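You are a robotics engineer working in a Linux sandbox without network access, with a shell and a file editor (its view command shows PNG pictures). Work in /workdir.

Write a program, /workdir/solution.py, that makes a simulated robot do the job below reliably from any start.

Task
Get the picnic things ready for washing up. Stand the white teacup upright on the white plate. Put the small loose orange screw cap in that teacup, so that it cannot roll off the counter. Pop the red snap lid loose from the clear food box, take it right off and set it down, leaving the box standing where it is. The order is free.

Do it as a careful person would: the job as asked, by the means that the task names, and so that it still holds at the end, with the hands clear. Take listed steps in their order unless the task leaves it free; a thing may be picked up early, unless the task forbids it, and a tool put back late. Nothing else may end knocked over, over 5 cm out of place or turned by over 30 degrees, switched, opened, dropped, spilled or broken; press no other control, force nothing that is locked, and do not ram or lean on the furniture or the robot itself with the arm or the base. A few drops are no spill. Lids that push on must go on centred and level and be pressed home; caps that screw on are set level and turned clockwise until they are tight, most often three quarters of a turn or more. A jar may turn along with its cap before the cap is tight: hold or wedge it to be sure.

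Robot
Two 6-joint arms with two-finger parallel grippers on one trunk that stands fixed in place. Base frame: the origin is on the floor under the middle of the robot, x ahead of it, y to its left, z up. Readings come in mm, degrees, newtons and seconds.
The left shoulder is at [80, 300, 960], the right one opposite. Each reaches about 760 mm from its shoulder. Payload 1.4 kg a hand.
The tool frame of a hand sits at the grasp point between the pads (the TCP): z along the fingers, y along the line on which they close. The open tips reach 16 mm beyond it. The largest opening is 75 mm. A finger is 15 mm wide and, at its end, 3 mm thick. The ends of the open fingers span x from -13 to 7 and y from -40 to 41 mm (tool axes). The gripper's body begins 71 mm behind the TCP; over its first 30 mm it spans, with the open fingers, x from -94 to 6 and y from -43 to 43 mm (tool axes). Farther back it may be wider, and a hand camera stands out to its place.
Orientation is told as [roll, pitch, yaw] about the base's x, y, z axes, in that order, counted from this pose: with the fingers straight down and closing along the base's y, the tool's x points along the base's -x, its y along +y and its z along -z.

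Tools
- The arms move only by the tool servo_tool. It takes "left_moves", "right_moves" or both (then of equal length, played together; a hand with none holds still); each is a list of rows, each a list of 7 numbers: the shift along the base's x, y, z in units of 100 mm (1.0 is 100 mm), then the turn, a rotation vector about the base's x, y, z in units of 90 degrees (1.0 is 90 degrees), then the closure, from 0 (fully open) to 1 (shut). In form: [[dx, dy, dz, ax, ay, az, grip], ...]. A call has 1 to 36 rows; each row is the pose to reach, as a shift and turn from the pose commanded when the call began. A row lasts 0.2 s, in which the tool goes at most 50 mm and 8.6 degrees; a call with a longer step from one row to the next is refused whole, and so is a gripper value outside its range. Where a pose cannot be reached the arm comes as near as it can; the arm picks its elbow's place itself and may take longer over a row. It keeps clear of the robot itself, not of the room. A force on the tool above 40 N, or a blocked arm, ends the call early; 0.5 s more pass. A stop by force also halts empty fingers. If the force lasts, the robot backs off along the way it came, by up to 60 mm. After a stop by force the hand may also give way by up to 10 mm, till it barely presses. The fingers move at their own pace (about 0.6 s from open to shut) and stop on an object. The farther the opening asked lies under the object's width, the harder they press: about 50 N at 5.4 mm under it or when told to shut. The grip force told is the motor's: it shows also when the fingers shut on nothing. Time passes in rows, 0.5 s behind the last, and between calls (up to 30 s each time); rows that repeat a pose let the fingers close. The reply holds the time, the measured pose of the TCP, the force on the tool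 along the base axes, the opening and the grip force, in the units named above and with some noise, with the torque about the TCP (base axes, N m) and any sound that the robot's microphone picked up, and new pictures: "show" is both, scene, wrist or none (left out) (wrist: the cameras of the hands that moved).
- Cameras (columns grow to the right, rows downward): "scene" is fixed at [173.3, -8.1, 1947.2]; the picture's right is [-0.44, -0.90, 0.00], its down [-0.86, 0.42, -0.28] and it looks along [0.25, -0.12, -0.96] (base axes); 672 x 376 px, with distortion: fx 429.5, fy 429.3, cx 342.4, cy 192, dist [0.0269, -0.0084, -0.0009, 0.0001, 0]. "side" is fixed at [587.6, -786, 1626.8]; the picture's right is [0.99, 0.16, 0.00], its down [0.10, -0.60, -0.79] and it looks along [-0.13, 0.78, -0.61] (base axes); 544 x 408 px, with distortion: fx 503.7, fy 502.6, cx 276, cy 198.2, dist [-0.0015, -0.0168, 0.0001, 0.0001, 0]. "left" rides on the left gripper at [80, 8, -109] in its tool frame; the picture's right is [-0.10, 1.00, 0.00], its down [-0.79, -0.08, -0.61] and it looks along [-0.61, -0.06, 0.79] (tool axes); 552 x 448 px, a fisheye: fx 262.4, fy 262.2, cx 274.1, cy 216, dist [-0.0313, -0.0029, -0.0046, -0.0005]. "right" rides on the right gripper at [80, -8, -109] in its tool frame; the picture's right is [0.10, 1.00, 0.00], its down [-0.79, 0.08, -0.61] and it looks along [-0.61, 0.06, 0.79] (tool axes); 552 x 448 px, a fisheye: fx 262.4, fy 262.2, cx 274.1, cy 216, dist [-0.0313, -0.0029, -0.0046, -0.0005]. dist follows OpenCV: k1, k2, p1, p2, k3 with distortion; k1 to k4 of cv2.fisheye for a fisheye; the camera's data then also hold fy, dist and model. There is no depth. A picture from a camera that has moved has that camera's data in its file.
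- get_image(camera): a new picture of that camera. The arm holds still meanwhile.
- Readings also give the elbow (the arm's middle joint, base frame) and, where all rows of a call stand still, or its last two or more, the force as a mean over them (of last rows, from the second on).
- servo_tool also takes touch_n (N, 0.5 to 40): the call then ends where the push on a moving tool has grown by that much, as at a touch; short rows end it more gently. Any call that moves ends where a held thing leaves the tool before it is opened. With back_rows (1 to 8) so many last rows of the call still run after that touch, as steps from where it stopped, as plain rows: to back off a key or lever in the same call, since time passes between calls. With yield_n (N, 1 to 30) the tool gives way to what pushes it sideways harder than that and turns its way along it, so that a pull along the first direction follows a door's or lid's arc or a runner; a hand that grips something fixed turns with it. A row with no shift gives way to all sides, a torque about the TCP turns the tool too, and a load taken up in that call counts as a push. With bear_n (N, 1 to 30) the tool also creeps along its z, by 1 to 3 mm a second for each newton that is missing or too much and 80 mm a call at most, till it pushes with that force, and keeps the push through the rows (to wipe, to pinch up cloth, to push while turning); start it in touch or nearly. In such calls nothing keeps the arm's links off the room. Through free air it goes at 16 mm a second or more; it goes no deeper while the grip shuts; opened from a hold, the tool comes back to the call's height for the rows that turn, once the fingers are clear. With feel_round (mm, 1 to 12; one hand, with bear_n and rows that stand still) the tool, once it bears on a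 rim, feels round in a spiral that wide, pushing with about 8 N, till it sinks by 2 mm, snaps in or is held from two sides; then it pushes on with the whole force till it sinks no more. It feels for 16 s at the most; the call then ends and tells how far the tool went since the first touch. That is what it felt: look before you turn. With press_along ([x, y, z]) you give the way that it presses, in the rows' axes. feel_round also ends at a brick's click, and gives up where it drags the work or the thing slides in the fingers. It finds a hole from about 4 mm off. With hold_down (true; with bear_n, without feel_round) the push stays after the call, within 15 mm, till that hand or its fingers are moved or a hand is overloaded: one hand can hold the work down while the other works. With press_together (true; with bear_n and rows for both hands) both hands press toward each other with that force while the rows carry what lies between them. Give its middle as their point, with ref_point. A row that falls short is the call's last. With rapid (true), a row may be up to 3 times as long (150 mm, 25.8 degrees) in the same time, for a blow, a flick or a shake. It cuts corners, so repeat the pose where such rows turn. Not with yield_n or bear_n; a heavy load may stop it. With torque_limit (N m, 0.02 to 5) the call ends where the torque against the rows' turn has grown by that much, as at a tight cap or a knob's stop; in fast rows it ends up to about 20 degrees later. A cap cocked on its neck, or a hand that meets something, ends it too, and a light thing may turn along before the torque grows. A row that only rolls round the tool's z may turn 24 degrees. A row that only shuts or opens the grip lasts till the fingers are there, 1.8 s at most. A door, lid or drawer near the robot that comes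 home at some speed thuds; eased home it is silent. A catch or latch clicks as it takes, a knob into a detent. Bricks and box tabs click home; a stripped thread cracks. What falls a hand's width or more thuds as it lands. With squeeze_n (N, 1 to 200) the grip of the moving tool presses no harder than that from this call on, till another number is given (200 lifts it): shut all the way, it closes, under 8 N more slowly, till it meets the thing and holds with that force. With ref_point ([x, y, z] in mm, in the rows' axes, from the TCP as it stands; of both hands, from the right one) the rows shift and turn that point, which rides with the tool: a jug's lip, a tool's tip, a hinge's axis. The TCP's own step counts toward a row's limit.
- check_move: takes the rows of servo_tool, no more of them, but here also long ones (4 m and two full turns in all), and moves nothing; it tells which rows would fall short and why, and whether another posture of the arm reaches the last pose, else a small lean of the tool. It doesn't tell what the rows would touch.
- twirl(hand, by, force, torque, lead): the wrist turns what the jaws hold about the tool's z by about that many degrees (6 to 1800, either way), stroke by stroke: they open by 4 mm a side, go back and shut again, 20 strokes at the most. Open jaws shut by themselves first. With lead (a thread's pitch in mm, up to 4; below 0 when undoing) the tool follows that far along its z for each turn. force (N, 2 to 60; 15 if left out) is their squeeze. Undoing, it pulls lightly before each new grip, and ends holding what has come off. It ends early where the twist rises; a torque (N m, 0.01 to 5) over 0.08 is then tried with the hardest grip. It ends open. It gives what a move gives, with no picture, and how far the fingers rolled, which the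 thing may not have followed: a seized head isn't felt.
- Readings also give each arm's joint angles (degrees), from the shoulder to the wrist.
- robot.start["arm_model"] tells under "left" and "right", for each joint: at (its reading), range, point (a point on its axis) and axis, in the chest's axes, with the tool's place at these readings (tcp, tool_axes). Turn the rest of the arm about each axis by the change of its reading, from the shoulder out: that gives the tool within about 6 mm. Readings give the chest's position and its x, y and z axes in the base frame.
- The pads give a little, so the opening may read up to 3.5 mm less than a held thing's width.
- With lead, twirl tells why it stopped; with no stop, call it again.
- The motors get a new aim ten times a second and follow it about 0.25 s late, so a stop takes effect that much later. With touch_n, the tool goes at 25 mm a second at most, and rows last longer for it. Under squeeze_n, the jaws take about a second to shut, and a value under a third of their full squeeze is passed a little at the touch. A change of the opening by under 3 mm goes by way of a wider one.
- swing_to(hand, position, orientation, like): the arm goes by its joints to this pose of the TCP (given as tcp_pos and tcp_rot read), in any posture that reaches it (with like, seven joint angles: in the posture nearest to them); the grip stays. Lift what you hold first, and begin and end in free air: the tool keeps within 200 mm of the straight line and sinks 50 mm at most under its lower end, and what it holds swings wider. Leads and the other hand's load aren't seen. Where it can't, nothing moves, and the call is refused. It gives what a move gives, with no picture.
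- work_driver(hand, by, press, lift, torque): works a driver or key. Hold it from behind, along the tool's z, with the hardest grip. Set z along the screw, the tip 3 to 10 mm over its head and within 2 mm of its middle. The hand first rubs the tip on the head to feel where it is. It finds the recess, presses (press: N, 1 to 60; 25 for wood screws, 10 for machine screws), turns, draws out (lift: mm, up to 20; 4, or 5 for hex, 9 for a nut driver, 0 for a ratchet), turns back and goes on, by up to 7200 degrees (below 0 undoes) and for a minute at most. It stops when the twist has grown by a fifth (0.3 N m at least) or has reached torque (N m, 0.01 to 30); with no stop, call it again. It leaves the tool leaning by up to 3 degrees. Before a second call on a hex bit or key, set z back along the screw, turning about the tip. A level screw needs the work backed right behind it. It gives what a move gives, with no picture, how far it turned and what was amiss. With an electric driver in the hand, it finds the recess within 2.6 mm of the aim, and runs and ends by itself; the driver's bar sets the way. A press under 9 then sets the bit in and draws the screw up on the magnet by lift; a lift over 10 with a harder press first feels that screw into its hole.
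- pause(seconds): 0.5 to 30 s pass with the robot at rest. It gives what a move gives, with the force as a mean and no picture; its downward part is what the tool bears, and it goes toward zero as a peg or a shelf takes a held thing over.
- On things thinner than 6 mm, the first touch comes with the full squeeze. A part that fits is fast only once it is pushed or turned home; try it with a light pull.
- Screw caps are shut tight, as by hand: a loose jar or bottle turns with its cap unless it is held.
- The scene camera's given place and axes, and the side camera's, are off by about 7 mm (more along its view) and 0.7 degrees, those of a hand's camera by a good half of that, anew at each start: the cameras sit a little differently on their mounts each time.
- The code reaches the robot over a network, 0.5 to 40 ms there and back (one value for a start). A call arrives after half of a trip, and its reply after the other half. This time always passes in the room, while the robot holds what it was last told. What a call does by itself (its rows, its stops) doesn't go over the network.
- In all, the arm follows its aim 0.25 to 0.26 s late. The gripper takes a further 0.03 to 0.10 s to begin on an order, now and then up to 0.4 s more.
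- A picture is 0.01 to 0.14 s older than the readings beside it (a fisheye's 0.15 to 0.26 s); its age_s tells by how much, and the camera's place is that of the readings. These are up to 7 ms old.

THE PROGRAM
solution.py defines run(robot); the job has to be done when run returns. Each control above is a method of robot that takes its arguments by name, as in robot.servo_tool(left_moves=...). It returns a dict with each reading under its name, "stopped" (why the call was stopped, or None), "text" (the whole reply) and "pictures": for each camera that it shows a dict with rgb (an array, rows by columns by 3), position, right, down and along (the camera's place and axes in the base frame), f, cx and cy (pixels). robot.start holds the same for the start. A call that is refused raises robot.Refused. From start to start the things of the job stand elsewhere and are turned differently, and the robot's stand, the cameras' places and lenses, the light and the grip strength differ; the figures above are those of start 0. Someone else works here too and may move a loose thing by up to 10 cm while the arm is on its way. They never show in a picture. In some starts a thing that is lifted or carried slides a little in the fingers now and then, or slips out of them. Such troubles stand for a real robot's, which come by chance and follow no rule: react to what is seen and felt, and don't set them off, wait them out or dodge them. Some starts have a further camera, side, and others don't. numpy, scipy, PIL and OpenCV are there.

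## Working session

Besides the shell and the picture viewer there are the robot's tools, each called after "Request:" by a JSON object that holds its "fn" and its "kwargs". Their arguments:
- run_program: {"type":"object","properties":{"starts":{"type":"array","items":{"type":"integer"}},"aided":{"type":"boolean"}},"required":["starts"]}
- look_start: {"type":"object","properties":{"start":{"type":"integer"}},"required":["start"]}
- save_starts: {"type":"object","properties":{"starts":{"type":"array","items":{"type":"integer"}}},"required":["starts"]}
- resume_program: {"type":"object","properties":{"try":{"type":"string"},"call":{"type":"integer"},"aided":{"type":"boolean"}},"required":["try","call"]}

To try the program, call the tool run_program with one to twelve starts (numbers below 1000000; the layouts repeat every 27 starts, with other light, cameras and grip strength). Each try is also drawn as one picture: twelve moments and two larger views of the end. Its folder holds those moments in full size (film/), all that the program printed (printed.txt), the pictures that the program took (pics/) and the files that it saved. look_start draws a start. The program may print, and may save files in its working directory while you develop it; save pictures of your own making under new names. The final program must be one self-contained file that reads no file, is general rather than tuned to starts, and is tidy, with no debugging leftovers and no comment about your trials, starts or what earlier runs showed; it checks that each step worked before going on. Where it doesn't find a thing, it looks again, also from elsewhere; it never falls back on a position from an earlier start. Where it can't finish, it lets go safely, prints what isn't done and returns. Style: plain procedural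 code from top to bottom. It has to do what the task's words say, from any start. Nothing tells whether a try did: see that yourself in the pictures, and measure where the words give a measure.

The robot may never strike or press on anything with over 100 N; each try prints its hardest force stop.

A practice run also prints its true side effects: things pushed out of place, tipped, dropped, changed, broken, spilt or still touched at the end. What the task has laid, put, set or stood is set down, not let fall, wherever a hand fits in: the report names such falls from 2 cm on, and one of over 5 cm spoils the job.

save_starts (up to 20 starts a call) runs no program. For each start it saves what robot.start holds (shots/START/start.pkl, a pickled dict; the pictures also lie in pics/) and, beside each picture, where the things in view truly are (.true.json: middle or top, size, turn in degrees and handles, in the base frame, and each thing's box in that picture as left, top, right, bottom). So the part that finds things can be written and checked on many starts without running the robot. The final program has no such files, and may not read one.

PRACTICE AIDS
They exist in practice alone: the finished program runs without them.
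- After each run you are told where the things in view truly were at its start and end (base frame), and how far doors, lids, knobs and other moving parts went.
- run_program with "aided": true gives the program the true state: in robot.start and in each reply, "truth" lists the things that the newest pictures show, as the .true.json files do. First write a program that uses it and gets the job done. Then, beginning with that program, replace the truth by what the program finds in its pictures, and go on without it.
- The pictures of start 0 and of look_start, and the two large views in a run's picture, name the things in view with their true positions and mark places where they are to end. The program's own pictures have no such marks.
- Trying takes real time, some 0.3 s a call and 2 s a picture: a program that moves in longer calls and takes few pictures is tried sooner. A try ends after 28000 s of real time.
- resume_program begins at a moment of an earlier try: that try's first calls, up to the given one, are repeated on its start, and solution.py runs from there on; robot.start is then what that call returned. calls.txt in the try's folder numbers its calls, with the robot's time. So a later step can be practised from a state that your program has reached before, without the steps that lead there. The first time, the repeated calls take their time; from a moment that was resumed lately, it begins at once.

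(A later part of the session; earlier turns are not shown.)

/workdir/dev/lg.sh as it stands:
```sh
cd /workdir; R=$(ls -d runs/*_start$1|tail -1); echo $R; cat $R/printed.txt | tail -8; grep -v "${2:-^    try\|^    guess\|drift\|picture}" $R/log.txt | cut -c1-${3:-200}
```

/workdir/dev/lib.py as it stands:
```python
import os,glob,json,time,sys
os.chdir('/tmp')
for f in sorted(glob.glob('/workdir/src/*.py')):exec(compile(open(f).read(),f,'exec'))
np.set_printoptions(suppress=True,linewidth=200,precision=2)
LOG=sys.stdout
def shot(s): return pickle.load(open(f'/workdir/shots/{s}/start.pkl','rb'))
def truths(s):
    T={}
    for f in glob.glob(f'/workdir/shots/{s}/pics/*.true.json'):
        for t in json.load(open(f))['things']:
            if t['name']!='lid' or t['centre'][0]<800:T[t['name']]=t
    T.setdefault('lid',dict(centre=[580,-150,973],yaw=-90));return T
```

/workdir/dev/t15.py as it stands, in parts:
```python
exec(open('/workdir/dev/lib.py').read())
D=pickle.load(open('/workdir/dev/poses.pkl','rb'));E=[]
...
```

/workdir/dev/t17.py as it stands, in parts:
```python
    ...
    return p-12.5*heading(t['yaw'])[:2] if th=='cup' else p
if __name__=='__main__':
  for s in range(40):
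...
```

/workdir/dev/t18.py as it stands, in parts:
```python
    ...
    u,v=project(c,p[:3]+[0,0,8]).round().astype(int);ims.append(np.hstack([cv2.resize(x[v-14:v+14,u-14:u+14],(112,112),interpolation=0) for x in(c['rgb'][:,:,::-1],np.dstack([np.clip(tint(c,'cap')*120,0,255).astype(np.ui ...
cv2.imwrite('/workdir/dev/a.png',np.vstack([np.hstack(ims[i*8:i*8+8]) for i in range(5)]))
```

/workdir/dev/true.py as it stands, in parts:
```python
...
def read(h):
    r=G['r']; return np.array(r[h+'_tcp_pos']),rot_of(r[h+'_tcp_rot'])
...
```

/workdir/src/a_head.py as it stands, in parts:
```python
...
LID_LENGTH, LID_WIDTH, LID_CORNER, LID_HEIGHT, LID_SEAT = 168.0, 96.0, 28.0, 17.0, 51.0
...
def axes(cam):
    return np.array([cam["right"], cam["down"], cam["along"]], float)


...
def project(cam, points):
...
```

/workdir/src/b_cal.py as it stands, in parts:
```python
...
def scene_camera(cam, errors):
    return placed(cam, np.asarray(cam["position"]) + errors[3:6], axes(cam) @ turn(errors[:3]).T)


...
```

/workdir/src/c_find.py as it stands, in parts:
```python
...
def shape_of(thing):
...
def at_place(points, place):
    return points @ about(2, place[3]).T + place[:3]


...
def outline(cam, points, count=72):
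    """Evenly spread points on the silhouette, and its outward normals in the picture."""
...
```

```bash
cd /workdir; sh dev/lg.sh 0 '^    try\|^    guess'
```

```text
runs/024_start0
the cup is no longer where it was
    look left 61 61 surprise 3.5 moved [4.2, -3.3, 0.1] scene [-0.2, -0.0, -0.3, 0.7, -1.6, -1.2]
    look right 43 43 surprise 8.4 moved [0.3, 12.8, -6.6] scene [-0.3, 0.4, -1.0, -2.3, -1.4, 2.4]
   travel left lift 0 spare 72.3 to [42.0, 2.0, 91.0, 82.0, 90.0, 0.0]
      l t 3.4 [250.9, 469.0, 1028.1] open 74.9 F [2.7, 1.2, 2.3]  
   travel right lift 0 spare 66.4 to [-42.0, 2.0, 91.0, 82.0, 90.0, 0.0]
      r t 6.0 [249.8, -455.5, 1019.6] open 75.1 F [0.1, -0.1, 1.0]  
    picture 1 scene
  survey plate [616.1, -12.2, 914.0, 0.0]
  survey cup [453.2, 110.0, 914.0, -176.0]
  survey cap None
  survey box [575.6, -251.3, 914.0, 90.1]
  TRUE survey cup [456.5, 112.4, 945.0] -178.0 0 plate [620.0, -10.0, 924.0] -90.0 0 cap [481.0, -83.0, 922.0] 51.0 0 box [580.0, -250.0, 944.0] -90.0 0 lid [580.0, -250.0, 973.0] -90.0 0
   travel right lift 0 spare 44.3 to [18.6, 20.0, 58.2, 74.1, 88.0, -0.7]
      r t 10.2 [443.8, -171.7, 1069.5] open 75.1 F [-2.3, -1.3, -3.0]  
    drift [0.3, -0.2, 0.0] [-0.0, -0.0, -0.0]
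    look right 143 143 surprise 7.4 moved [1.3, -14.0, 4.8] scene [-0.6, 0.5, -0.9, -3.6, 2.2, 9.0]
    picture 2 right
  found cap [476.1, -85.1, 914.0, 0.0]
CAP left {'left': 8, 'right': 14} {'left': 35, 'right': 15}
   travel right lift 0 spare 46.8 to [-42.0, 2.0, 91.0, 82.0, 90.0, 0.0]
      r t 16.3 [243.9, -461.0, 1025.2] open 75.1 F [2.8, -0.8, 1.0]  
   travel left lift 4 spare 7.6 to [-42.4, 49.8, 37.0, 59.1, 91.8, -1.5]
      l t 20.9 [493.1, 0.6, 1032.6] open 46.0 F [-6.6, 5.0, -3.4]  
      l t 23.1 [471.5, -76.8, 986.1] open 46.0 F [-8.6, 7.7, -4.4]  
    drift [0.1, 0.0, 0.1] [0.0, -0.0, -0.0]
    look left 95 96 surprise 3.7 moved [0.4, -2.0, -3.3] scene [-0.6, 0.5, -1.0, -2.5, 3.2, 7.6]
    picture 3 left
  check cap [475.2, -87.0, 914.0, 0.0] off [-0.9, -1.9, 0.0, 0.0] share 99
  TRUE check cup [456.5, 112.4, 945.0] -178.0 0 plate [620.0, -10.0, 924.0] -90.0 0 cap [481.0, -83.0, 922.0] 51.0 0 box [580.0, -250.0, 944.0] -90.0 0 lid [580.0, -250.0, 973.0] -90.0 0
      l t 25.1 [472.6, -83.8, 950.1] open 46.0 F [4.0, -4.3, 1.0]  
    drift [-0.3, 0.2, -0.2] [0.0, 0.1, -0.0]
    look left 77 78 surprise 15.9 moved [-2.6, -0.0, -3.5] scene [-0.6, 0.7, -1.0, -1.2, 3.2, 4.7]
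    picture 4 left
  check cap [473.6, -87.0, 914.0, 0.0] off [-1.6, 0.0, 0.0, 0.0] share 100
  TRUE check cup [456.5, 112.4, 945.0] -178.0 0 plate [620.0, -10.0, 924.0] -90.0 0 cap [481.0, -83.0, 922.0] 51.0 0 box [580.0, -250.0, 944.0] -90.0 0 lid [580.0, -250.0, 973.0] -90.0 0
      l t 27.1 [470.9, -85.5, 932.2] open 46.0 F [4.0, -3.8, 1.7]  
    settled 0.9 after 0
      l t 29.8 [471.2, -86.1, 932.1] open 25.4 F [5.5, -4.4, 1.6]  
      l t 31.1 [471.2, -84.9, 951.5] open 25.4 F [-2.5, 1.6, -0.7]  
  release 10 [448.5, 111.2, 1012.3] [448.5, 111.2, 950.3]
   travel left lift 4 spare 3.0 to [-25.5, 42.2, 34.4, 89.4, 91.6, -1.6]
      l t 34.5 [446.5, 112.1, 1025.2] open 25.3 F [-1.2, 0.6, 0.5]  
    drift [0.2, 0.1, -0.0] [-0.0, -0.0, -0.0]
    look left 163 163 surprise 1.3 moved [-1.1, 1.4, 0.6] scene [-0.6, 0.7, -0.9, -1.3, 2.5, 3.9]
    picture 5 left
  check cup [446.5, 108.9, 914.0, -176.0] off [-6.7, -1.1, 0.0, 0.0] share 78
  TRUE check cup [456.5, 112.4, 945.0] -178.0 0 plate [620.0, -10.0, 924.0] -90.0 0 cap [451.0, 119.0, 1018.0] 77.0 20 box [580.0, -250.0, 944.0] -90.0 0 lid [580.0, -250.0, 973.0] -90.0 0
      l t 36.0 [442.7, 112.9, 1006.5] open 25.3 F [5.8, -1.8, 2.6]  
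      l t 37.1 [440.7, 110.5, 1011.4] open 25.3 F [-7.9, 3.4, -6.2]  
    settled 1.5 after 1
    drift [-0.1, 0.1, -0.0] [-0.0, -0.1, -0.0]
    look left 148 148 surprise 3.1 moved [0.3, -0.8, -1.0] scene [-0.6, 0.7, -1.0, -1.0, 2.2, 4.7]
    picture 6 left
  check cup [447.0, 109.4, 914.0, -176.0] off [0.5, 0.5, 0.0, 0.0] share 90
  TRUE check cup [456.5, 112.4, 945.0] -178.0 0 plate [620.0, -10.0, 924.0] -90.0 0 cap [445.0, 114.0, 1002.0] 78.0 21 box [580.0, -250.0, 944.0] -90.0 0 lid [580.0, -250.0, 973.0] -90.0 0
      l t 40.2 [440.1, 109.1, 950.7] open 25.3 F [4.7, -2.1, 0.8]  
      l t 41.2 [439.6, 110.2, 950.6] open 25.3 F [-4.4, 1.8, -2.9]  
    settled 2.3 after 1
    drift [0.0, 0.1, 0.1] [0.0, -0.0, -0.0]
    look left 130 130 surprise 1.0 moved [-0.4, 0.1, 0.6] scene [-0.5, 0.7, -1.0, -1.2, 1.8, 4.9]
    picture 7 left
  check cup [446.7, 109.6, 914.0, -176.0] off [-0.3, 0.2, 0.0, 0.0] share 69
  TRUE check cup [456.5, 112.4, 945.0] -178.0 0 plate [620.0, -10.0, 924.0] -90.0 0 cap [443.0, 115.0, 942.0] 77.0 21 box [580.0, -250.0, 944.0] -90.0 0 lid [580.0, -250.0, 973.0] -90.0 0
      l t 42.8 [439.5, 110.6, 951.7] open 33.2 F [-4.8, 1.6, -1.5]  
      l t 45.2 [441.5, 109.8, 1026.0] open 33.2 F [-4.8, 2.1, -3.4]  
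    drift [-0.1, 0.1, -0.3] [0.0, -0.1, 0.0]
    look left 150 150 surprise 0.9 moved [-0.5, 0.5, -0.5] scene [-0.5, 0.7, -1.0, -1.1, 1.3, 5.5]
    picture 8 left
  TRUE released cup [456.5, 112.7, 945.0] -177.0 0 plate [620.0, -10.0, 924.0] -90.0 0 cap [449.0, 114.0, 929.0] 80.0 0 box [580.0, -250.0, 944.0] -90.0 0 lid [580.0, -250.0, 973.0] -90.0 0
   travel left lift 0 spare 9.4 to [42.0, 2.0, 91.0, 82.0, 90.0, 0.0]
      l t 49.6 [244.9, 469.5, 1027.2] open 33.2 F [1.8, 1.3, 1.8]  
    picture 9 scene
  survey plate [612.3, -13.3, 914.0, 0.0]
  survey cup [449.4, 109.3, 914.0, -176.0]
  survey cap [444.3, 112.0, 914.0, 0.0]
  survey box [572.5, -252.7, 914.0, 90.2]
  TRUE survey cup [456.5, 112.7, 945.0] -177.0 0 plate [620.0, -10.0, 924.0] -90.0 0 cap [449.0, 114.0, 929.0] 80.0 0 box [580.0, -250.0, 944.0] -90.0 0 lid [580.0, -250.0, 973.0] -90.0 0
CUP 51.0 right 46.4 47 -1
   travel right lift 4 spare 11.9 to [40.4, 35.1, 58.9, 34.6, 99.7, -2.2]
      r t 55.1 [508.4, -21.5, 1051.2] open 32.2 F [-8.2, -4.5, -4.6]  
      r t 57.4 [482.2, 84.3, 1022.9] open 32.2 F [-2.2, -2.5, -0.4]  
    drift [0.4, 0.4, 0.5] [-0.0, -0.1, -0.1]
    look right 47 49 surprise 2.0 moved [-1.3, 1.8, 1.1] scene [-0.5, 0.6, -1.0, -1.1, 1.6, 5.2]
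    picture 10 right
  check cup [449.6, 108.3, 914.0, -176.0] off [0.1, -0.9, 0.0, 0.0] share 83
  TRUE check cup [456.5, 112.7, 945.0] -177.0 0 plate [620.0, -10.0, 924.0] -90.0 0 cap [449.0, 114.0, 929.0] 80.0 0 box [580.0, -250.0, 944.0] -90.0 0 lid [580.0, -250.0, 973.0] -90.0 0
      r t 59.4 [480.5, 84.5, 992.7] open 32.2 F [5.2, 5.1, 2.0]  
    drift [-0.2, 0.7, 0.4] [0.0, -0.1, -0.1]
    look right 36 36 surprise 3.3 moved [0.2, 0.3, -1.9] scene [-0.5, 0.7, -1.0, -1.0, 1.2, 4.0]
    picture 11 right
  check cup [448.6, 110.1, 914.0, -176.0] off [-1.0, 1.7, 0.0, 0.0] share 57
  TRUE check cup [456.5, 112.7, 945.0] -177.0 0 plate [620.0, -10.0, 924.0] -90.0 0 cap [449.0, 114.0, 929.0] 80.0 0 box [580.0, -250.0, 944.0] -90.0 0 lid [580.0, -250.0, 973.0] -90.0 0
      r t 61.3 [480.6, 84.4, 965.6] open 32.2 F [7.6, 6.3, 0.8]  
      r t 62.2 [479.1, 83.6, 967.5] open 32.2 F [4.7, 4.1, 1.1]  
    settled 1.6 after 1
    drift [0.2, 0.5, 0.3] [-0.0, -0.1, -0.0]
    look right 30 30 surprise 0.9 moved [0.5, 0.4, 0.4] scene [-0.5, 0.6, -1.0, -1.1, 1.3, 4.3]
    picture 12 right
  check cup [449.3, 112.3, 914.0, -176.0] off [0.7, 2.2, 0.0, 0.0] share 40
  TRUE check cup [456.5, 112.7, 945.0] -177.0 0 plate [620.0, -10.0, 924.0] -90.0 0 cap [449.0, 114.0, 929.0] 80.0 0 box [580.0, -250.0, 944.0] -90.0 0 lid [580.0, -250.0, 973.0] -90.0 0
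  refound cup None
```

```bash
cd /workdir; cat > dev/view.py <<'E'
# view.py start(or run prefix) numbers cols scale
exec(open('/workdir/dev/lib.py').read())
def rundir(a): return sorted(glob.glob(f'/workdir/runs/*_start{a}'))[-1] if '_' not in a else glob.glob(f'/workdir/runs/{a}')[0]
def load(run,n): return pickle.load(open(glob.glob(f'{run}/v{int(n):03d}_*.pkl')[0],'rb'))
def draw(d,sc=1,marks=True):
    c=d['cam'];im=cv2.resize(c['rgb'][:,:,::-1],None,fx=sc,fy=sc,interpolation=cv2.INTER_CUBIC)
    for th,p in d['places'].items() if marks else ():
        if th=='box':th,p='lid',p+[0,0,LID_SEAT,0]
        if (p[:3]-c['position'])@axes(c)[2]<5:continue
        for u in project(c,outline(c,at_place(shape_of(th),p))[0]):cv2.circle(im,tuple(((u+.5)*sc).astype(int)),1,(0,255,0),-1)
    if 'fingers' in c:
        if marks:cv2.drawContours(im,cv2.findContours(cv2.resize(c['fingers'],None,fx=sc,fy=sc),0,1)[0],-1,(255,128,0),1)
        im=im[::-1,::-1].copy()
    else:
        u,v=(project(c,np.array([560,0,930.]))*sc).astype(int);im=np.pad(im,((600,600),(600,600),(0,0)));H,W=int(448*sc),int(552*sc)
        im=cv2.resize(im[600+v-H//3:600+v+H//3,600+u-W//3:600+u+W//3],(W,H),interpolation=cv2.INTER_CUBIC)
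    return im
def sheet(ims,cols):
    while len(ims)%cols:ims.append(ims[0]*0)
    ims=[cv2.resize(i,ims[0].shape[1::-1]) for i in ims]
    cv2.imwrite('/workdir/dev/a.png',np.vstack([np.hstack(ims[i:i+cols]) for i in range(0,len(ims),cols)]))
if __name__=='__main__':
    ims=[]
    for spec in sys.argv[1].split('+'):
        a,ns=spec.split(':')
        for n in ns.split(','):
            im=draw(load(rundir(a),n),float(sys.argv[3]) if len(sys.argv)>3 else 1,len(sys.argv)<5);cv2.putText(im,f'{a}:{n}',(3,14),0,.5,(0,255,255),1);ims.append(im)
    sheet(ims,int(sys.argv[2]))
E
python3 dev/view.py 0:3,4,6,7,8,9,10,11,12 3 1
```

```text
(no output)
```

View /workdir/dev/a.png

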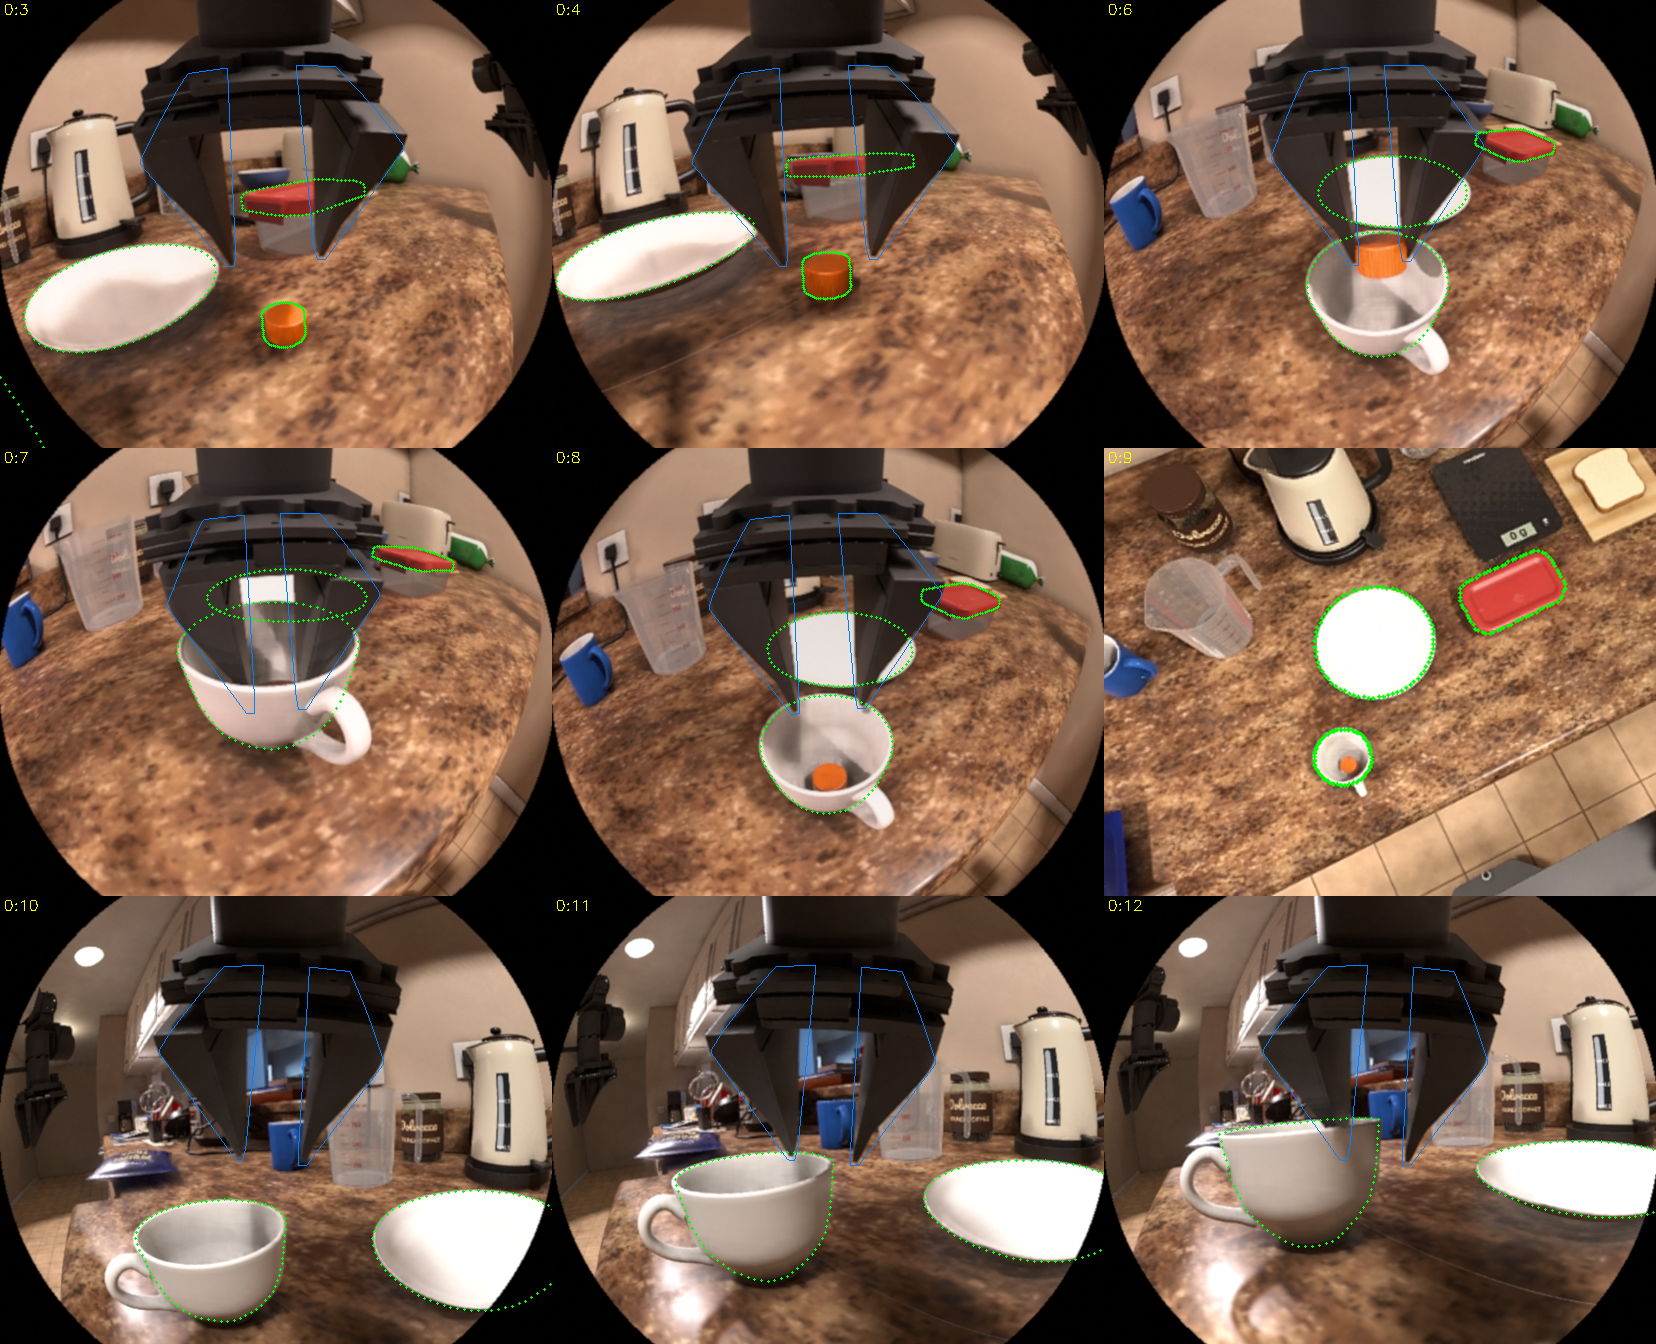

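```bash
cd /workdir; ls; ls src dev; wc -l src/*.py; cat src/a_head.py src/b_cal.py
```

```text
dev
pics
runs
shots
solution.py
src
start0
dev:
V.npy
a.png
base.py
build.sh
cam.py
cams.pkl
e1.py
e10.py
e11.py
e12.py
e13.py
e14.py
e2.py
e3.py
e4.py
e5.py
e6.py
e7.py
e8.py
e9.py
err.pkl
fitlid.py
kin.py
lg.sh
lib.py
m0.png
m1.png
m2.png
mk.sh
poses.pkl
reg.py
sheet.py
show.sh
summ.py
t1.py
t10.py
t11.py
t12.py
t13.py
t14.py
t15.py
t16.py
t17.py
t18.py
t19.py
t2.py
t20.py
t3.py
t4.py
t5.py
t6.py
t7.py
t8.py
t9.py
true.py
view.py

src:
a_head.py
b_cal.py
c_find.py
d_move.py
e_plan.py
f_steps.py
z_run.py
  165 src/a_head.py
  216 src/b_cal.py
  166 src/c_find.py
  225 src/d_move.py
  114 src/e_plan.py
  241 src/f_steps.py
   15 src/z_run.py
 1142 total
"""Picnic things: cap into the teacup, teacup onto the plate, snap lid off the food box.

Units are mm and degrees, in the base frame. A pose is a pair (TCP, rotation matrix).
"""
import pickle  # DEV
import cv2
import numpy as np
from scipy.optimize import least_squares
from scipy.spatial.transform import Rotation

HANDS = ("left", "right")
UP = np.array([0.0, 0.0, 1.0])
DOWN = np.diag([-1.0, 1.0, -1.0])

# The counter and the sizes of the things.
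COUNTER = 914.0
FRONT_EDGE = 370.0
BACK_ROW = 715.0
PLATE_RADIUS, PLATE_HEIGHT, PLATE_FLOOR = 99.5, 20.0, 9.0
CUP_RADIUS, CUP_HEIGHT, CUP_FLOOR, CUP_TAPER = 43.0, 62.0, 8.0, 8.0
CUP_PROFILE = np.array([[18, 0], [19, 4], [29, 12], [36, 23], [40, 38], [43, 62.0]])
CAP_RADIUS, CAP_HEIGHT = 13.5, 16.0
LID_LENGTH, LID_WIDTH, LID_CORNER, LID_HEIGHT, LID_SEAT = 168.0, 96.0, 28.0, 17.0, 51.0

# The arms: links, limits and friction of yaw, shoulder, elbow, wrist, swing and roll.
ARM_BASE = {"left": np.array([60.0, 300.0, 960.0]), "right": np.array([60.0, -300.0, 960.0])}
SHOULDER_OFFSET, ELBOW_BEND = 20.0, 13.78
LINKS = np.array([264.0, 252.3, 74.0])
WRIST_TO_TCP = np.array([44.3, 0.0, 166.2])
JOINT_LOW = np.array([-120.0, -88.0, 28.0, -88.0, 2.0, -118.0])
JOINT_HIGH = np.array([120.0, 118.0, 175.0, 88.0, 178.0, 118.0])
FRICTION = np.array([0.2, 0.55, 0.45, 0.4, 0.3, 0.3])
FULL_OPENING = 75.0
FINGER_OUTLINE = np.array([
    [8.3, 23.2, -62.7], [8.3, 22.1, -54.7], [8.3, 6.8, -17.7], [8.3, 3.2, -0.7], [8.3, 1.9, 9.9],
    [6.8, 0, 13.1], [-1.2, 0, 13.8], [-14.4, 0, 2.3], [-25.5, 0, -14.7], [-39.4, 0, -35.7]])

S = {}  # what is known at present: readings, calibration, places of the things
LOG = open("log.txt", "w", buffering=1)  # DEV
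def log(*a): print(*[np.round(x, 1).tolist() if isinstance(x, (np.ndarray, float)) else x for x in a], file=LOG)  # DEV


# ---------------------------------------------------------------- geometry and kinematics

def about(axis, degrees):
    """Rotation about the x, y or z axis (0, 1 or 2)."""
    c, s = np.cos(np.radians(degrees)), np.sin(np.radians(degrees))
    i, j = (axis + 1) % 3, (axis + 2) % 3
    rot = np.eye(3)
    rot[i, i], rot[i, j], rot[j, i], rot[j, j] = c, -s, s, c
    return rot


def turn(vector):
    return Rotation.from_rotvec(np.radians(vector)).as_matrix()


def turn_between(first, second):
    return np.degrees(Rotation.from_matrix(second @ first.T).as_rotvec())


def heading(degrees):
    return about(2, degrees)[:, 0]


def bearing(vector):
    return np.degrees(np.arctan2(vector[1], vector[0]))


def wrap(degrees):
    return (degrees + 180) % 360 - 180


def gap(first, second):
    """Distance as seen from above."""
    return np.linalg.norm((np.asarray(first) - second)[..., :2], axis=-1)


def attitude(azimuth, tilt, roll=0.0):
    """The tool pointing toward azimuth, raised by tilt from straight down."""
    return about(2, azimuth) @ about(1, -tilt) @ about(2, roll) @ DOWN


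def pose_with(tool_point, place, rot):
    """The pose that puts a point of the tool frame at a place."""
    return place - rot @ tool_point, rot


def shifted(pose, shift):
    return pose[0] + shift, pose[1]


def forward(hand, q):
    pitch = q[1] + q[2] + q[3]
    slopes = np.radians([q[1], q[1] + q[2] - ELBOW_BEND, pitch])
    wrist = [SHOULDER_OFFSET + LINKS @ np.sin(slopes), 0, LINKS @ np.cos(slopes)]
    plane = about(2, q[0])
    rot = plane @ about(1, pitch - 180) @ about(0, q[4] - 90) @ about(2, q[5]) @ DOWN
    return ARM_BASE[hand] + plane @ wrist + rot @ WRIST_TO_TCP, rot


def inverse(hand, pose):
    """Joint angles of a pose; out of reach, the elbow comes out straight."""
    wrist = pose[0] - pose[1] @ WRIST_TO_TCP - ARM_BASE[hand]
    yaw = bearing(wrist)
    m = about(2, -yaw) @ pose[1] @ DOWN
    pitch = np.arctan2(m[0, 2], m[2, 2]) + np.pi
    out = np.hypot(wrist[0], wrist[1]) - SHOULDER_OFFSET - LINKS[2] * np.sin(pitch)
    rise = wrist[2] - LINKS[2] * np.cos(pitch)
    upper, fore = LINKS[:2]
    bend = np.arccos(np.clip((out**2 + rise**2 - upper**2 - fore**2) / (2 * upper * fore), -1, 1))
    shoulder = np.arctan2(out, rise) - np.arctan2(fore * np.sin(bend), upper + fore * np.cos(bend))
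    angles = [shoulder, bend, pitch - shoulder - bend,
              np.arccos(np.clip(m[1, 2], -1, 1)), np.arctan2(m[1, 0], m[1, 1])]
    return np.r_[yaw, np.degrees(angles) + [0, ELBOW_BEND, -ELBOW_BEND, 0, 0]]


# ---------------------------------------------------------------- cameras

def axes(cam):
    return np.array([cam["right"], cam["down"], cam["along"]], float)


def placed(cam, position, frame):
    return {**cam, "position": position, "right": frame[0], "down": frame[1], "along": frame[2]}


def project(cam, points):
    v = (points - np.asarray(cam["position"])) @ axes(cam).T
    k = cam["dist"]
    if cam.get("model") == "fisheye":
        r = np.hypot(v[..., 0], v[..., 1]) + 1e-9
        t = np.arctan2(r, v[..., 2])
        u = np.minimum(t, 1.3)**2
        s = t * (1 + u * (k[0] + u * (k[1] + u * (k[2] + u * k[3])))) / r
        x, y = v[..., 0] * s, v[..., 1] * s
    else:
        a, b = v[..., 0] / v[..., 2], v[..., 1] / v[..., 2]
        u = a * a + b * b
        s = 1 + u * (k[0] + u * (k[1] + u * k[4]))
        x = a * s + 2 * k[2] * a * b + k[3] * (u + 2 * a * a)
        y = b * s + 2 * k[3] * a * b + k[2] * (u + 2 * b * b)
    return np.stack([cam["cx"] + cam["f"] * x, cam["cy"] + cam["fy"] * y], -1)


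def in_view(cam, pixels):
    height, width = cam["rgb"].shape[:2]
    x, y = pixels[..., 0], pixels[..., 1]
    seen = (x > 1) & (x < width - 2) & (y > 1) & (y < height - 2)
    if cam.get("model") == "fisheye":
        seen &= np.hypot(x - cam["cx"], y - cam["cy"]) < cam["f"]
    return seen


def sample(image, pixels):
    return cv2.remap(image, pixels.astype(np.float32), None, cv2.INTER_LINEAR)


def top_view(cam, image, z, xs, ys):
    """The image laid onto the level plane at z (rows along x), and where it is in view."""
    x, y = np.meshgrid(xs, ys, indexing="ij")
    pixels = project(cam, np.dstack([x, y, np.full(x.shape, z)]))
    return sample(image, pixels), in_view(cam, pixels)


# ---------------------------------------------------------------- calibration
# The readings and the cameras' given places are off. Each hand picture is matched with the
# scene picture by the counter's grain; a Kalman filter turns the matches into the errors of
# the scene camera (turn, shift) and of each arm (joints, hand, and a part that comes and goes).

CELL = 2.0
MAP_X, MAP_Y = np.arange(FRONT_EDGE - 20, 900, CELL), np.arange(-760, 600, CELL)
SCENE_SPREAD = [0.6, 0.6, 0.6, 6, 6, 10]
ARM_SPREAD = [0.8, 0.7, 1.3, 2.5, 1.8, 1.8, 0.4, 0.4, 0.4, 1, 1, 1.5, 0.4, 6, 6, 3]
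PASSING_SPREAD = np.array([0.35, 0.35, 0.35, 1.0, 1.0, 1.0])
ARM_ERRORS = {"left": np.arange(6, 28), "right": np.arange(28, 50)}
BACKLASH = np.array([0.22, 0.06, 0.06, 0.12, 0.24, 0.22])
SAG = np.array([0, 0, 0, 0.6, 0.6, 0])


def note_pose(hand, pose):
    change = inverse(hand, pose) - inverse(hand, S["read"].get(hand, pose))
    S["slack"][hand] = np.clip(S["slack"][hand] + change / 0.3, -1, 1)
    S["read"][hand] = pose


def note(reply):
    """Take in a reply's readings."""
    S["reply"] = reply
    S["truth"] = reply.get("truth") or S.get("truth")  # DEV
    for hand in HANDS:
        rot = Rotation.from_euler("xyz", reply[hand + "_tcp_rot"], degrees=True).as_matrix()
        note_pose(hand, (np.array(reply[hand + "_tcp_pos"], float), rot @ DOWN))


def read_joints(hand):
    return inverse(hand, S["read"][hand])


def opening(hand):
    return S["reply"][hand + "_opening"]


def joint_errors(hand, q, e):
    """Offsets, backlash on the side of the last motion, and the wrist's sag."""
    pitch, swing = np.radians([q[1:4].sum(), q[4]])
    lever = np.array([0, 0, 0, np.sin(pitch), -np.cos(pitch) * np.cos(swing), 0])
    return e[:6] - (1 + e[12]) * BACKLASH * S["slack"][hand] + SAG * lever


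def corrected(hand, q, errors):
    e = errors[ARM_ERRORS[hand]]
    place, rot = forward(hand, q + joint_errors(hand, q, e))
    return place + rot @ e[9:12] + e[13:16] + e[19:], turn(e[16:19]) @ rot @ turn(e[6:9])


def true_pose(hand):
    return corrected(hand, read_joints(hand), S["errors"])


def joints_for(hand, pose):
    """The joint readings at which the hand truly has this pose."""
    e = S["errors"][ARM_ERRORS[hand]]
    rot = turn(-e[16:19]) @ pose[1] @ turn(-e[6:9])
    q = inverse(hand, (pose[0] - rot @ e[9:12] - e[13:16] - e[19:], rot))
    return q - joint_errors(hand, q, e)


def scene_camera(cam, errors):
    return placed(cam, np.asarray(cam["position"]) + errors[3:6], axes(cam) @ turn(errors[:3]).T)


def hand_camera(hand, cam, errors):
    place, rot = corrected(hand, read_joints(hand), errors)
    offset, frame = S["mount"][hand]
    return placed(cam, place + rot @ offset, frame @ rot.T)


def measure_mount(hand, cam):
    """The camera's place in the tool frame, from the outline of the fingers in its picture."""
    place, rot = S["read"][hand]
    cam = placed(cam, (cam["position"] - place) @ rot, axes(cam) @ rot)
    points, steps = [], []
    for side in (1, -1):
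        corners = (FINGER_OUTLINE + [0, opening(hand) / 2, 0]) * [1, side, 1]
        for a, b in zip(corners[:-1], corners[1:]):
            points.append(a + (np.arange(8) + 0.5)[:, None] / 8 * (b - a))
            steps.append(np.tile((b - a) * 0.01 * side, (8, 1)))
    points, steps = np.vstack(points), np.vstack(steps)
    light = np.log(cv2.GaussianBlur(cam["rgb"].astype(np.float32), (0, 0), 0.6) + 20)
    light = 3 * light - 2 * light.mean(2, keepdims=True)
    along = project(cam, points + steps) - project(cam, points)
    length = np.linalg.norm(along, axis=1, keepdims=True)
    across = 0.8 * along[:, ::-1] * [1, -1] / length
    weight = np.sqrt(length.reshape(-1, 8).mean(1))
    best = np.zeros(3)
    for span, wide, deep in ((10, 21, 7), (1.5, 7, 9), (0.4, 5, 7)):
        line = np.linspace(-span, span, wide)
        grid = np.stack(np.meshgrid(line, line, np.linspace(-1.5 * span, 1.5 * span, deep)), -1)
        shifts = best + grid.reshape(-1, 3) @ axes(cam)
        pixels = project(cam, points + shifts[:, None])
        edge = sample(light, pixels + across) - sample(light, pixels - across)
        edge = np.linalg.norm(edge.reshape(len(shifts), -1, 8, 3).mean(2), axis=2)
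        best = shifts[(np.sqrt(edge + 0.02) @ weight).argmax()]
    return cam["position"] - best, axes(cam)


def grain(gray, seen):
    """Band-passed log brightness: the counter's pattern without light and shade."""
    weight = seen.astype(np.float32)
    light = np.log(gray + 8) * weight
    fine, broad = (cv2.GaussianBlur(light, (0, 0), s) / (cv2.GaussianBlur(weight, (0, 0), s) + 1e-4)
                   for s in (0.7, 4))
    return np.clip(fine - broad, -0.5, 0.5) * weight


def gray_of(cam):
    return cam["rgb"].astype(np.float32).mean(2)


def peak_offset(before, peak, after):
    return 0.5 * (before - after) / (before - 2 * peak + after - 1e-9)


def match_grain(scene, cam, search, half=11):
    """Places of the same patches of counter, as the scene camera and as the hand camera have them."""
    centre = cam["position"]
    span = min(330, 3.5 * (centre[2] - COUNTER) + 90)
    xs, ys = MAP_X[abs(MAP_X - centre[0]) < span], MAP_Y[abs(MAP_Y - centre[1]) < span]
    if min(len(xs), len(ys)) < 3 * half:
        return np.zeros((2, 0, 3))
    wide = [v[0] + CELL * np.arange(-search, len(v) + search) for v in (xs, ys)]
    pattern = grain(*top_view(scene, gray_of(scene), COUNTER, *wide))
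    fine = [v[0] + CELL / 2 * (np.arange(2 * len(v)) - 0.5) for v in (xs, ys)]
    view, seen = top_view(cam, gray_of(cam), COUNTER, *fine)
    view = cv2.resize(cv2.GaussianBlur(view, (0, 0), 1.5), (len(ys), len(xs)), interpolation=cv2.INTER_AREA)
    seen = seen[::2, ::2] & seen[1::2, 1::2]
    view, size, pairs = grain(view, seen), 2 * half + 1, []
    for i in range(0, len(xs) - size, half):
        for j in range(0, len(ys) - size, half):
            patch = view[i:i + size, j:j + size]
            if seen[i:i + size, j:j + size].mean() < 0.9 or patch.std() < 0.02:
                continue
            window = pattern[i:i + size + 2 * search, j:j + size + 2 * search]
            fit = cv2.matchTemplate(window, patch, cv2.TM_CCOEFF_NORMED)
            a, b = np.unravel_index(fit.argmax(), fit.shape)
            if fit[a, b] > 0.5 and 0 < min(a, b) and max(a, b) < 2 * search:
                shift = [a - search + peak_offset(*fit[a - 1:a + 2, b]),
                         b - search + peak_offset(*fit[a, b - 1:b + 2]), 0]
                spot = np.array([xs[i + half], ys[j + half], COUNTER])
                pairs.append([spot + CELL * np.array(shift), spot])
    return np.array(pairs).reshape(-1, 2, 3).transpose(1, 0, 2)


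def plane_slopes(cam, spots):
    """How points seen on the counter move as the camera turns and shifts: (n, 2, 6)."""
    rays = spots - cam["position"]
    moves = np.stack([np.radians(np.cross(e, rays)) for e in np.eye(3)] + [e + 0 * rays for e in np.eye(3)], -1)
    return moves[:, :2] - (rays[:, :2] / rays[:, 2:])[..., None] * moves[:, 2:]


def camera_slopes(hand, cam, errors):
    """How the hand camera turns and shifts with each error: (6, errors)."""
    slopes = np.zeros((6, len(errors)))
    here = hand_camera(hand, cam, errors)
    for k in ARM_ERRORS[hand]:
        there = hand_camera(hand, cam, errors + 0.01 * np.eye(len(errors))[k])
        slopes[:, k] = 100 * np.r_[turn_between(axes(here).T, axes(there).T), there["position"] - here["position"]]
    return slopes


def calibrate(hand, picture):
    """Learn from a hand picture; tells how many patches of counter agreed."""
    passing = ARM_ERRORS[hand][16:]
    q = read_joints(hand)
    keep = np.ones(len(S["errors"]))
    keep[passing] = 0.9 * np.exp(-np.abs(q - S["looked_from"].get(hand, q)).sum() / 60)
    prior, spread = S["errors"] * keep, S["spread"] * np.outer(keep, keep)
    spread[passing, passing] += (1 - keep[passing]**2) * PASSING_SPREAD**2
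    S["errors"], S["spread"], S["looked_from"][hand] = prior, spread, q
    errors, agreed = prior, 0
    for search, tolerance in ((24, 5.0), (8, 3.0), (4, 1.5))[S["good_looks"][hand] >= 3:]:
        scene, cam = scene_camera(S["scene"], errors), hand_camera(hand, picture, errors)
        there, here = match_grain(scene, cam, search)
        if len(here) < 10:
            return 0
        _, inliers = cv2.findHomography(*[(v - cam["position"])[:, :2] for v in (here, there)], cv2.RANSAC, tolerance)
        if inliers is None or inliers.sum() < 10:
            return 0
        there, here = there[inliers[:, 0] > 0], here[inliers[:, 0] > 0]
        slopes = plane_slopes(cam, here) @ camera_slopes(hand, picture, errors)
        slopes[..., :6] = -plane_slopes(scene, there)
        miss = (there - here)[:, :2] + slopes @ (errors - prior)
        noise = (0.6 + (gap(here, cam["position"]) / 300)**2) * np.sqrt(max(1, len(here) / 40))
        left = np.zeros(len(here))
        for _ in range(4):
            weight = 1 / noise**2 / (1 + left**2)
            certainty = np.linalg.inv(spread) + np.einsum("n,nai,naj->ij", weight, slopes, slopes)
            change = np.linalg.solve(certainty, np.einsum("n,nai,na->i", weight, slopes, miss))
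            left = np.linalg.norm(miss - slopes @ change, axis=1)
        errors, agreed = prior + change, int((left < 1.5).sum())
    surprise = change @ np.linalg.solve(spread, change)
    log("    look", hand, agreed, len(here), "surprise", surprise, "moved", corrected(hand, q, errors)[0] - corrected(hand, q, prior)[0], "scene", errors[:6])  # DEV
    if agreed < 10 or surprise > 2 * agreed + 20:
        return 0
    S["errors"], S["spread"] = errors, np.linalg.inv(certainty)
    S["good_looks"][hand] += agreed >= 25
    return agreed


def begin_calibration(start):
    spread = np.r_[SCENE_SPREAD, ARM_SPREAD, PASSING_SPREAD, ARM_SPREAD, PASSING_SPREAD]
    S.update(read={}, scene=start["pictures"]["scene"], errors=np.zeros(len(spread)),
             spread=np.diag(spread**2), looked_from={}, good_looks=dict.fromkeys(HANDS, 0),
             slack={hand: np.zeros(6) for hand in HANDS})
    note(start)
    S["mount"] = {hand: measure_mount(hand, start["pictures"][hand]) for hand in HANDS}
    for hand in HANDS:
        calibrate(hand, start["pictures"][hand])
```

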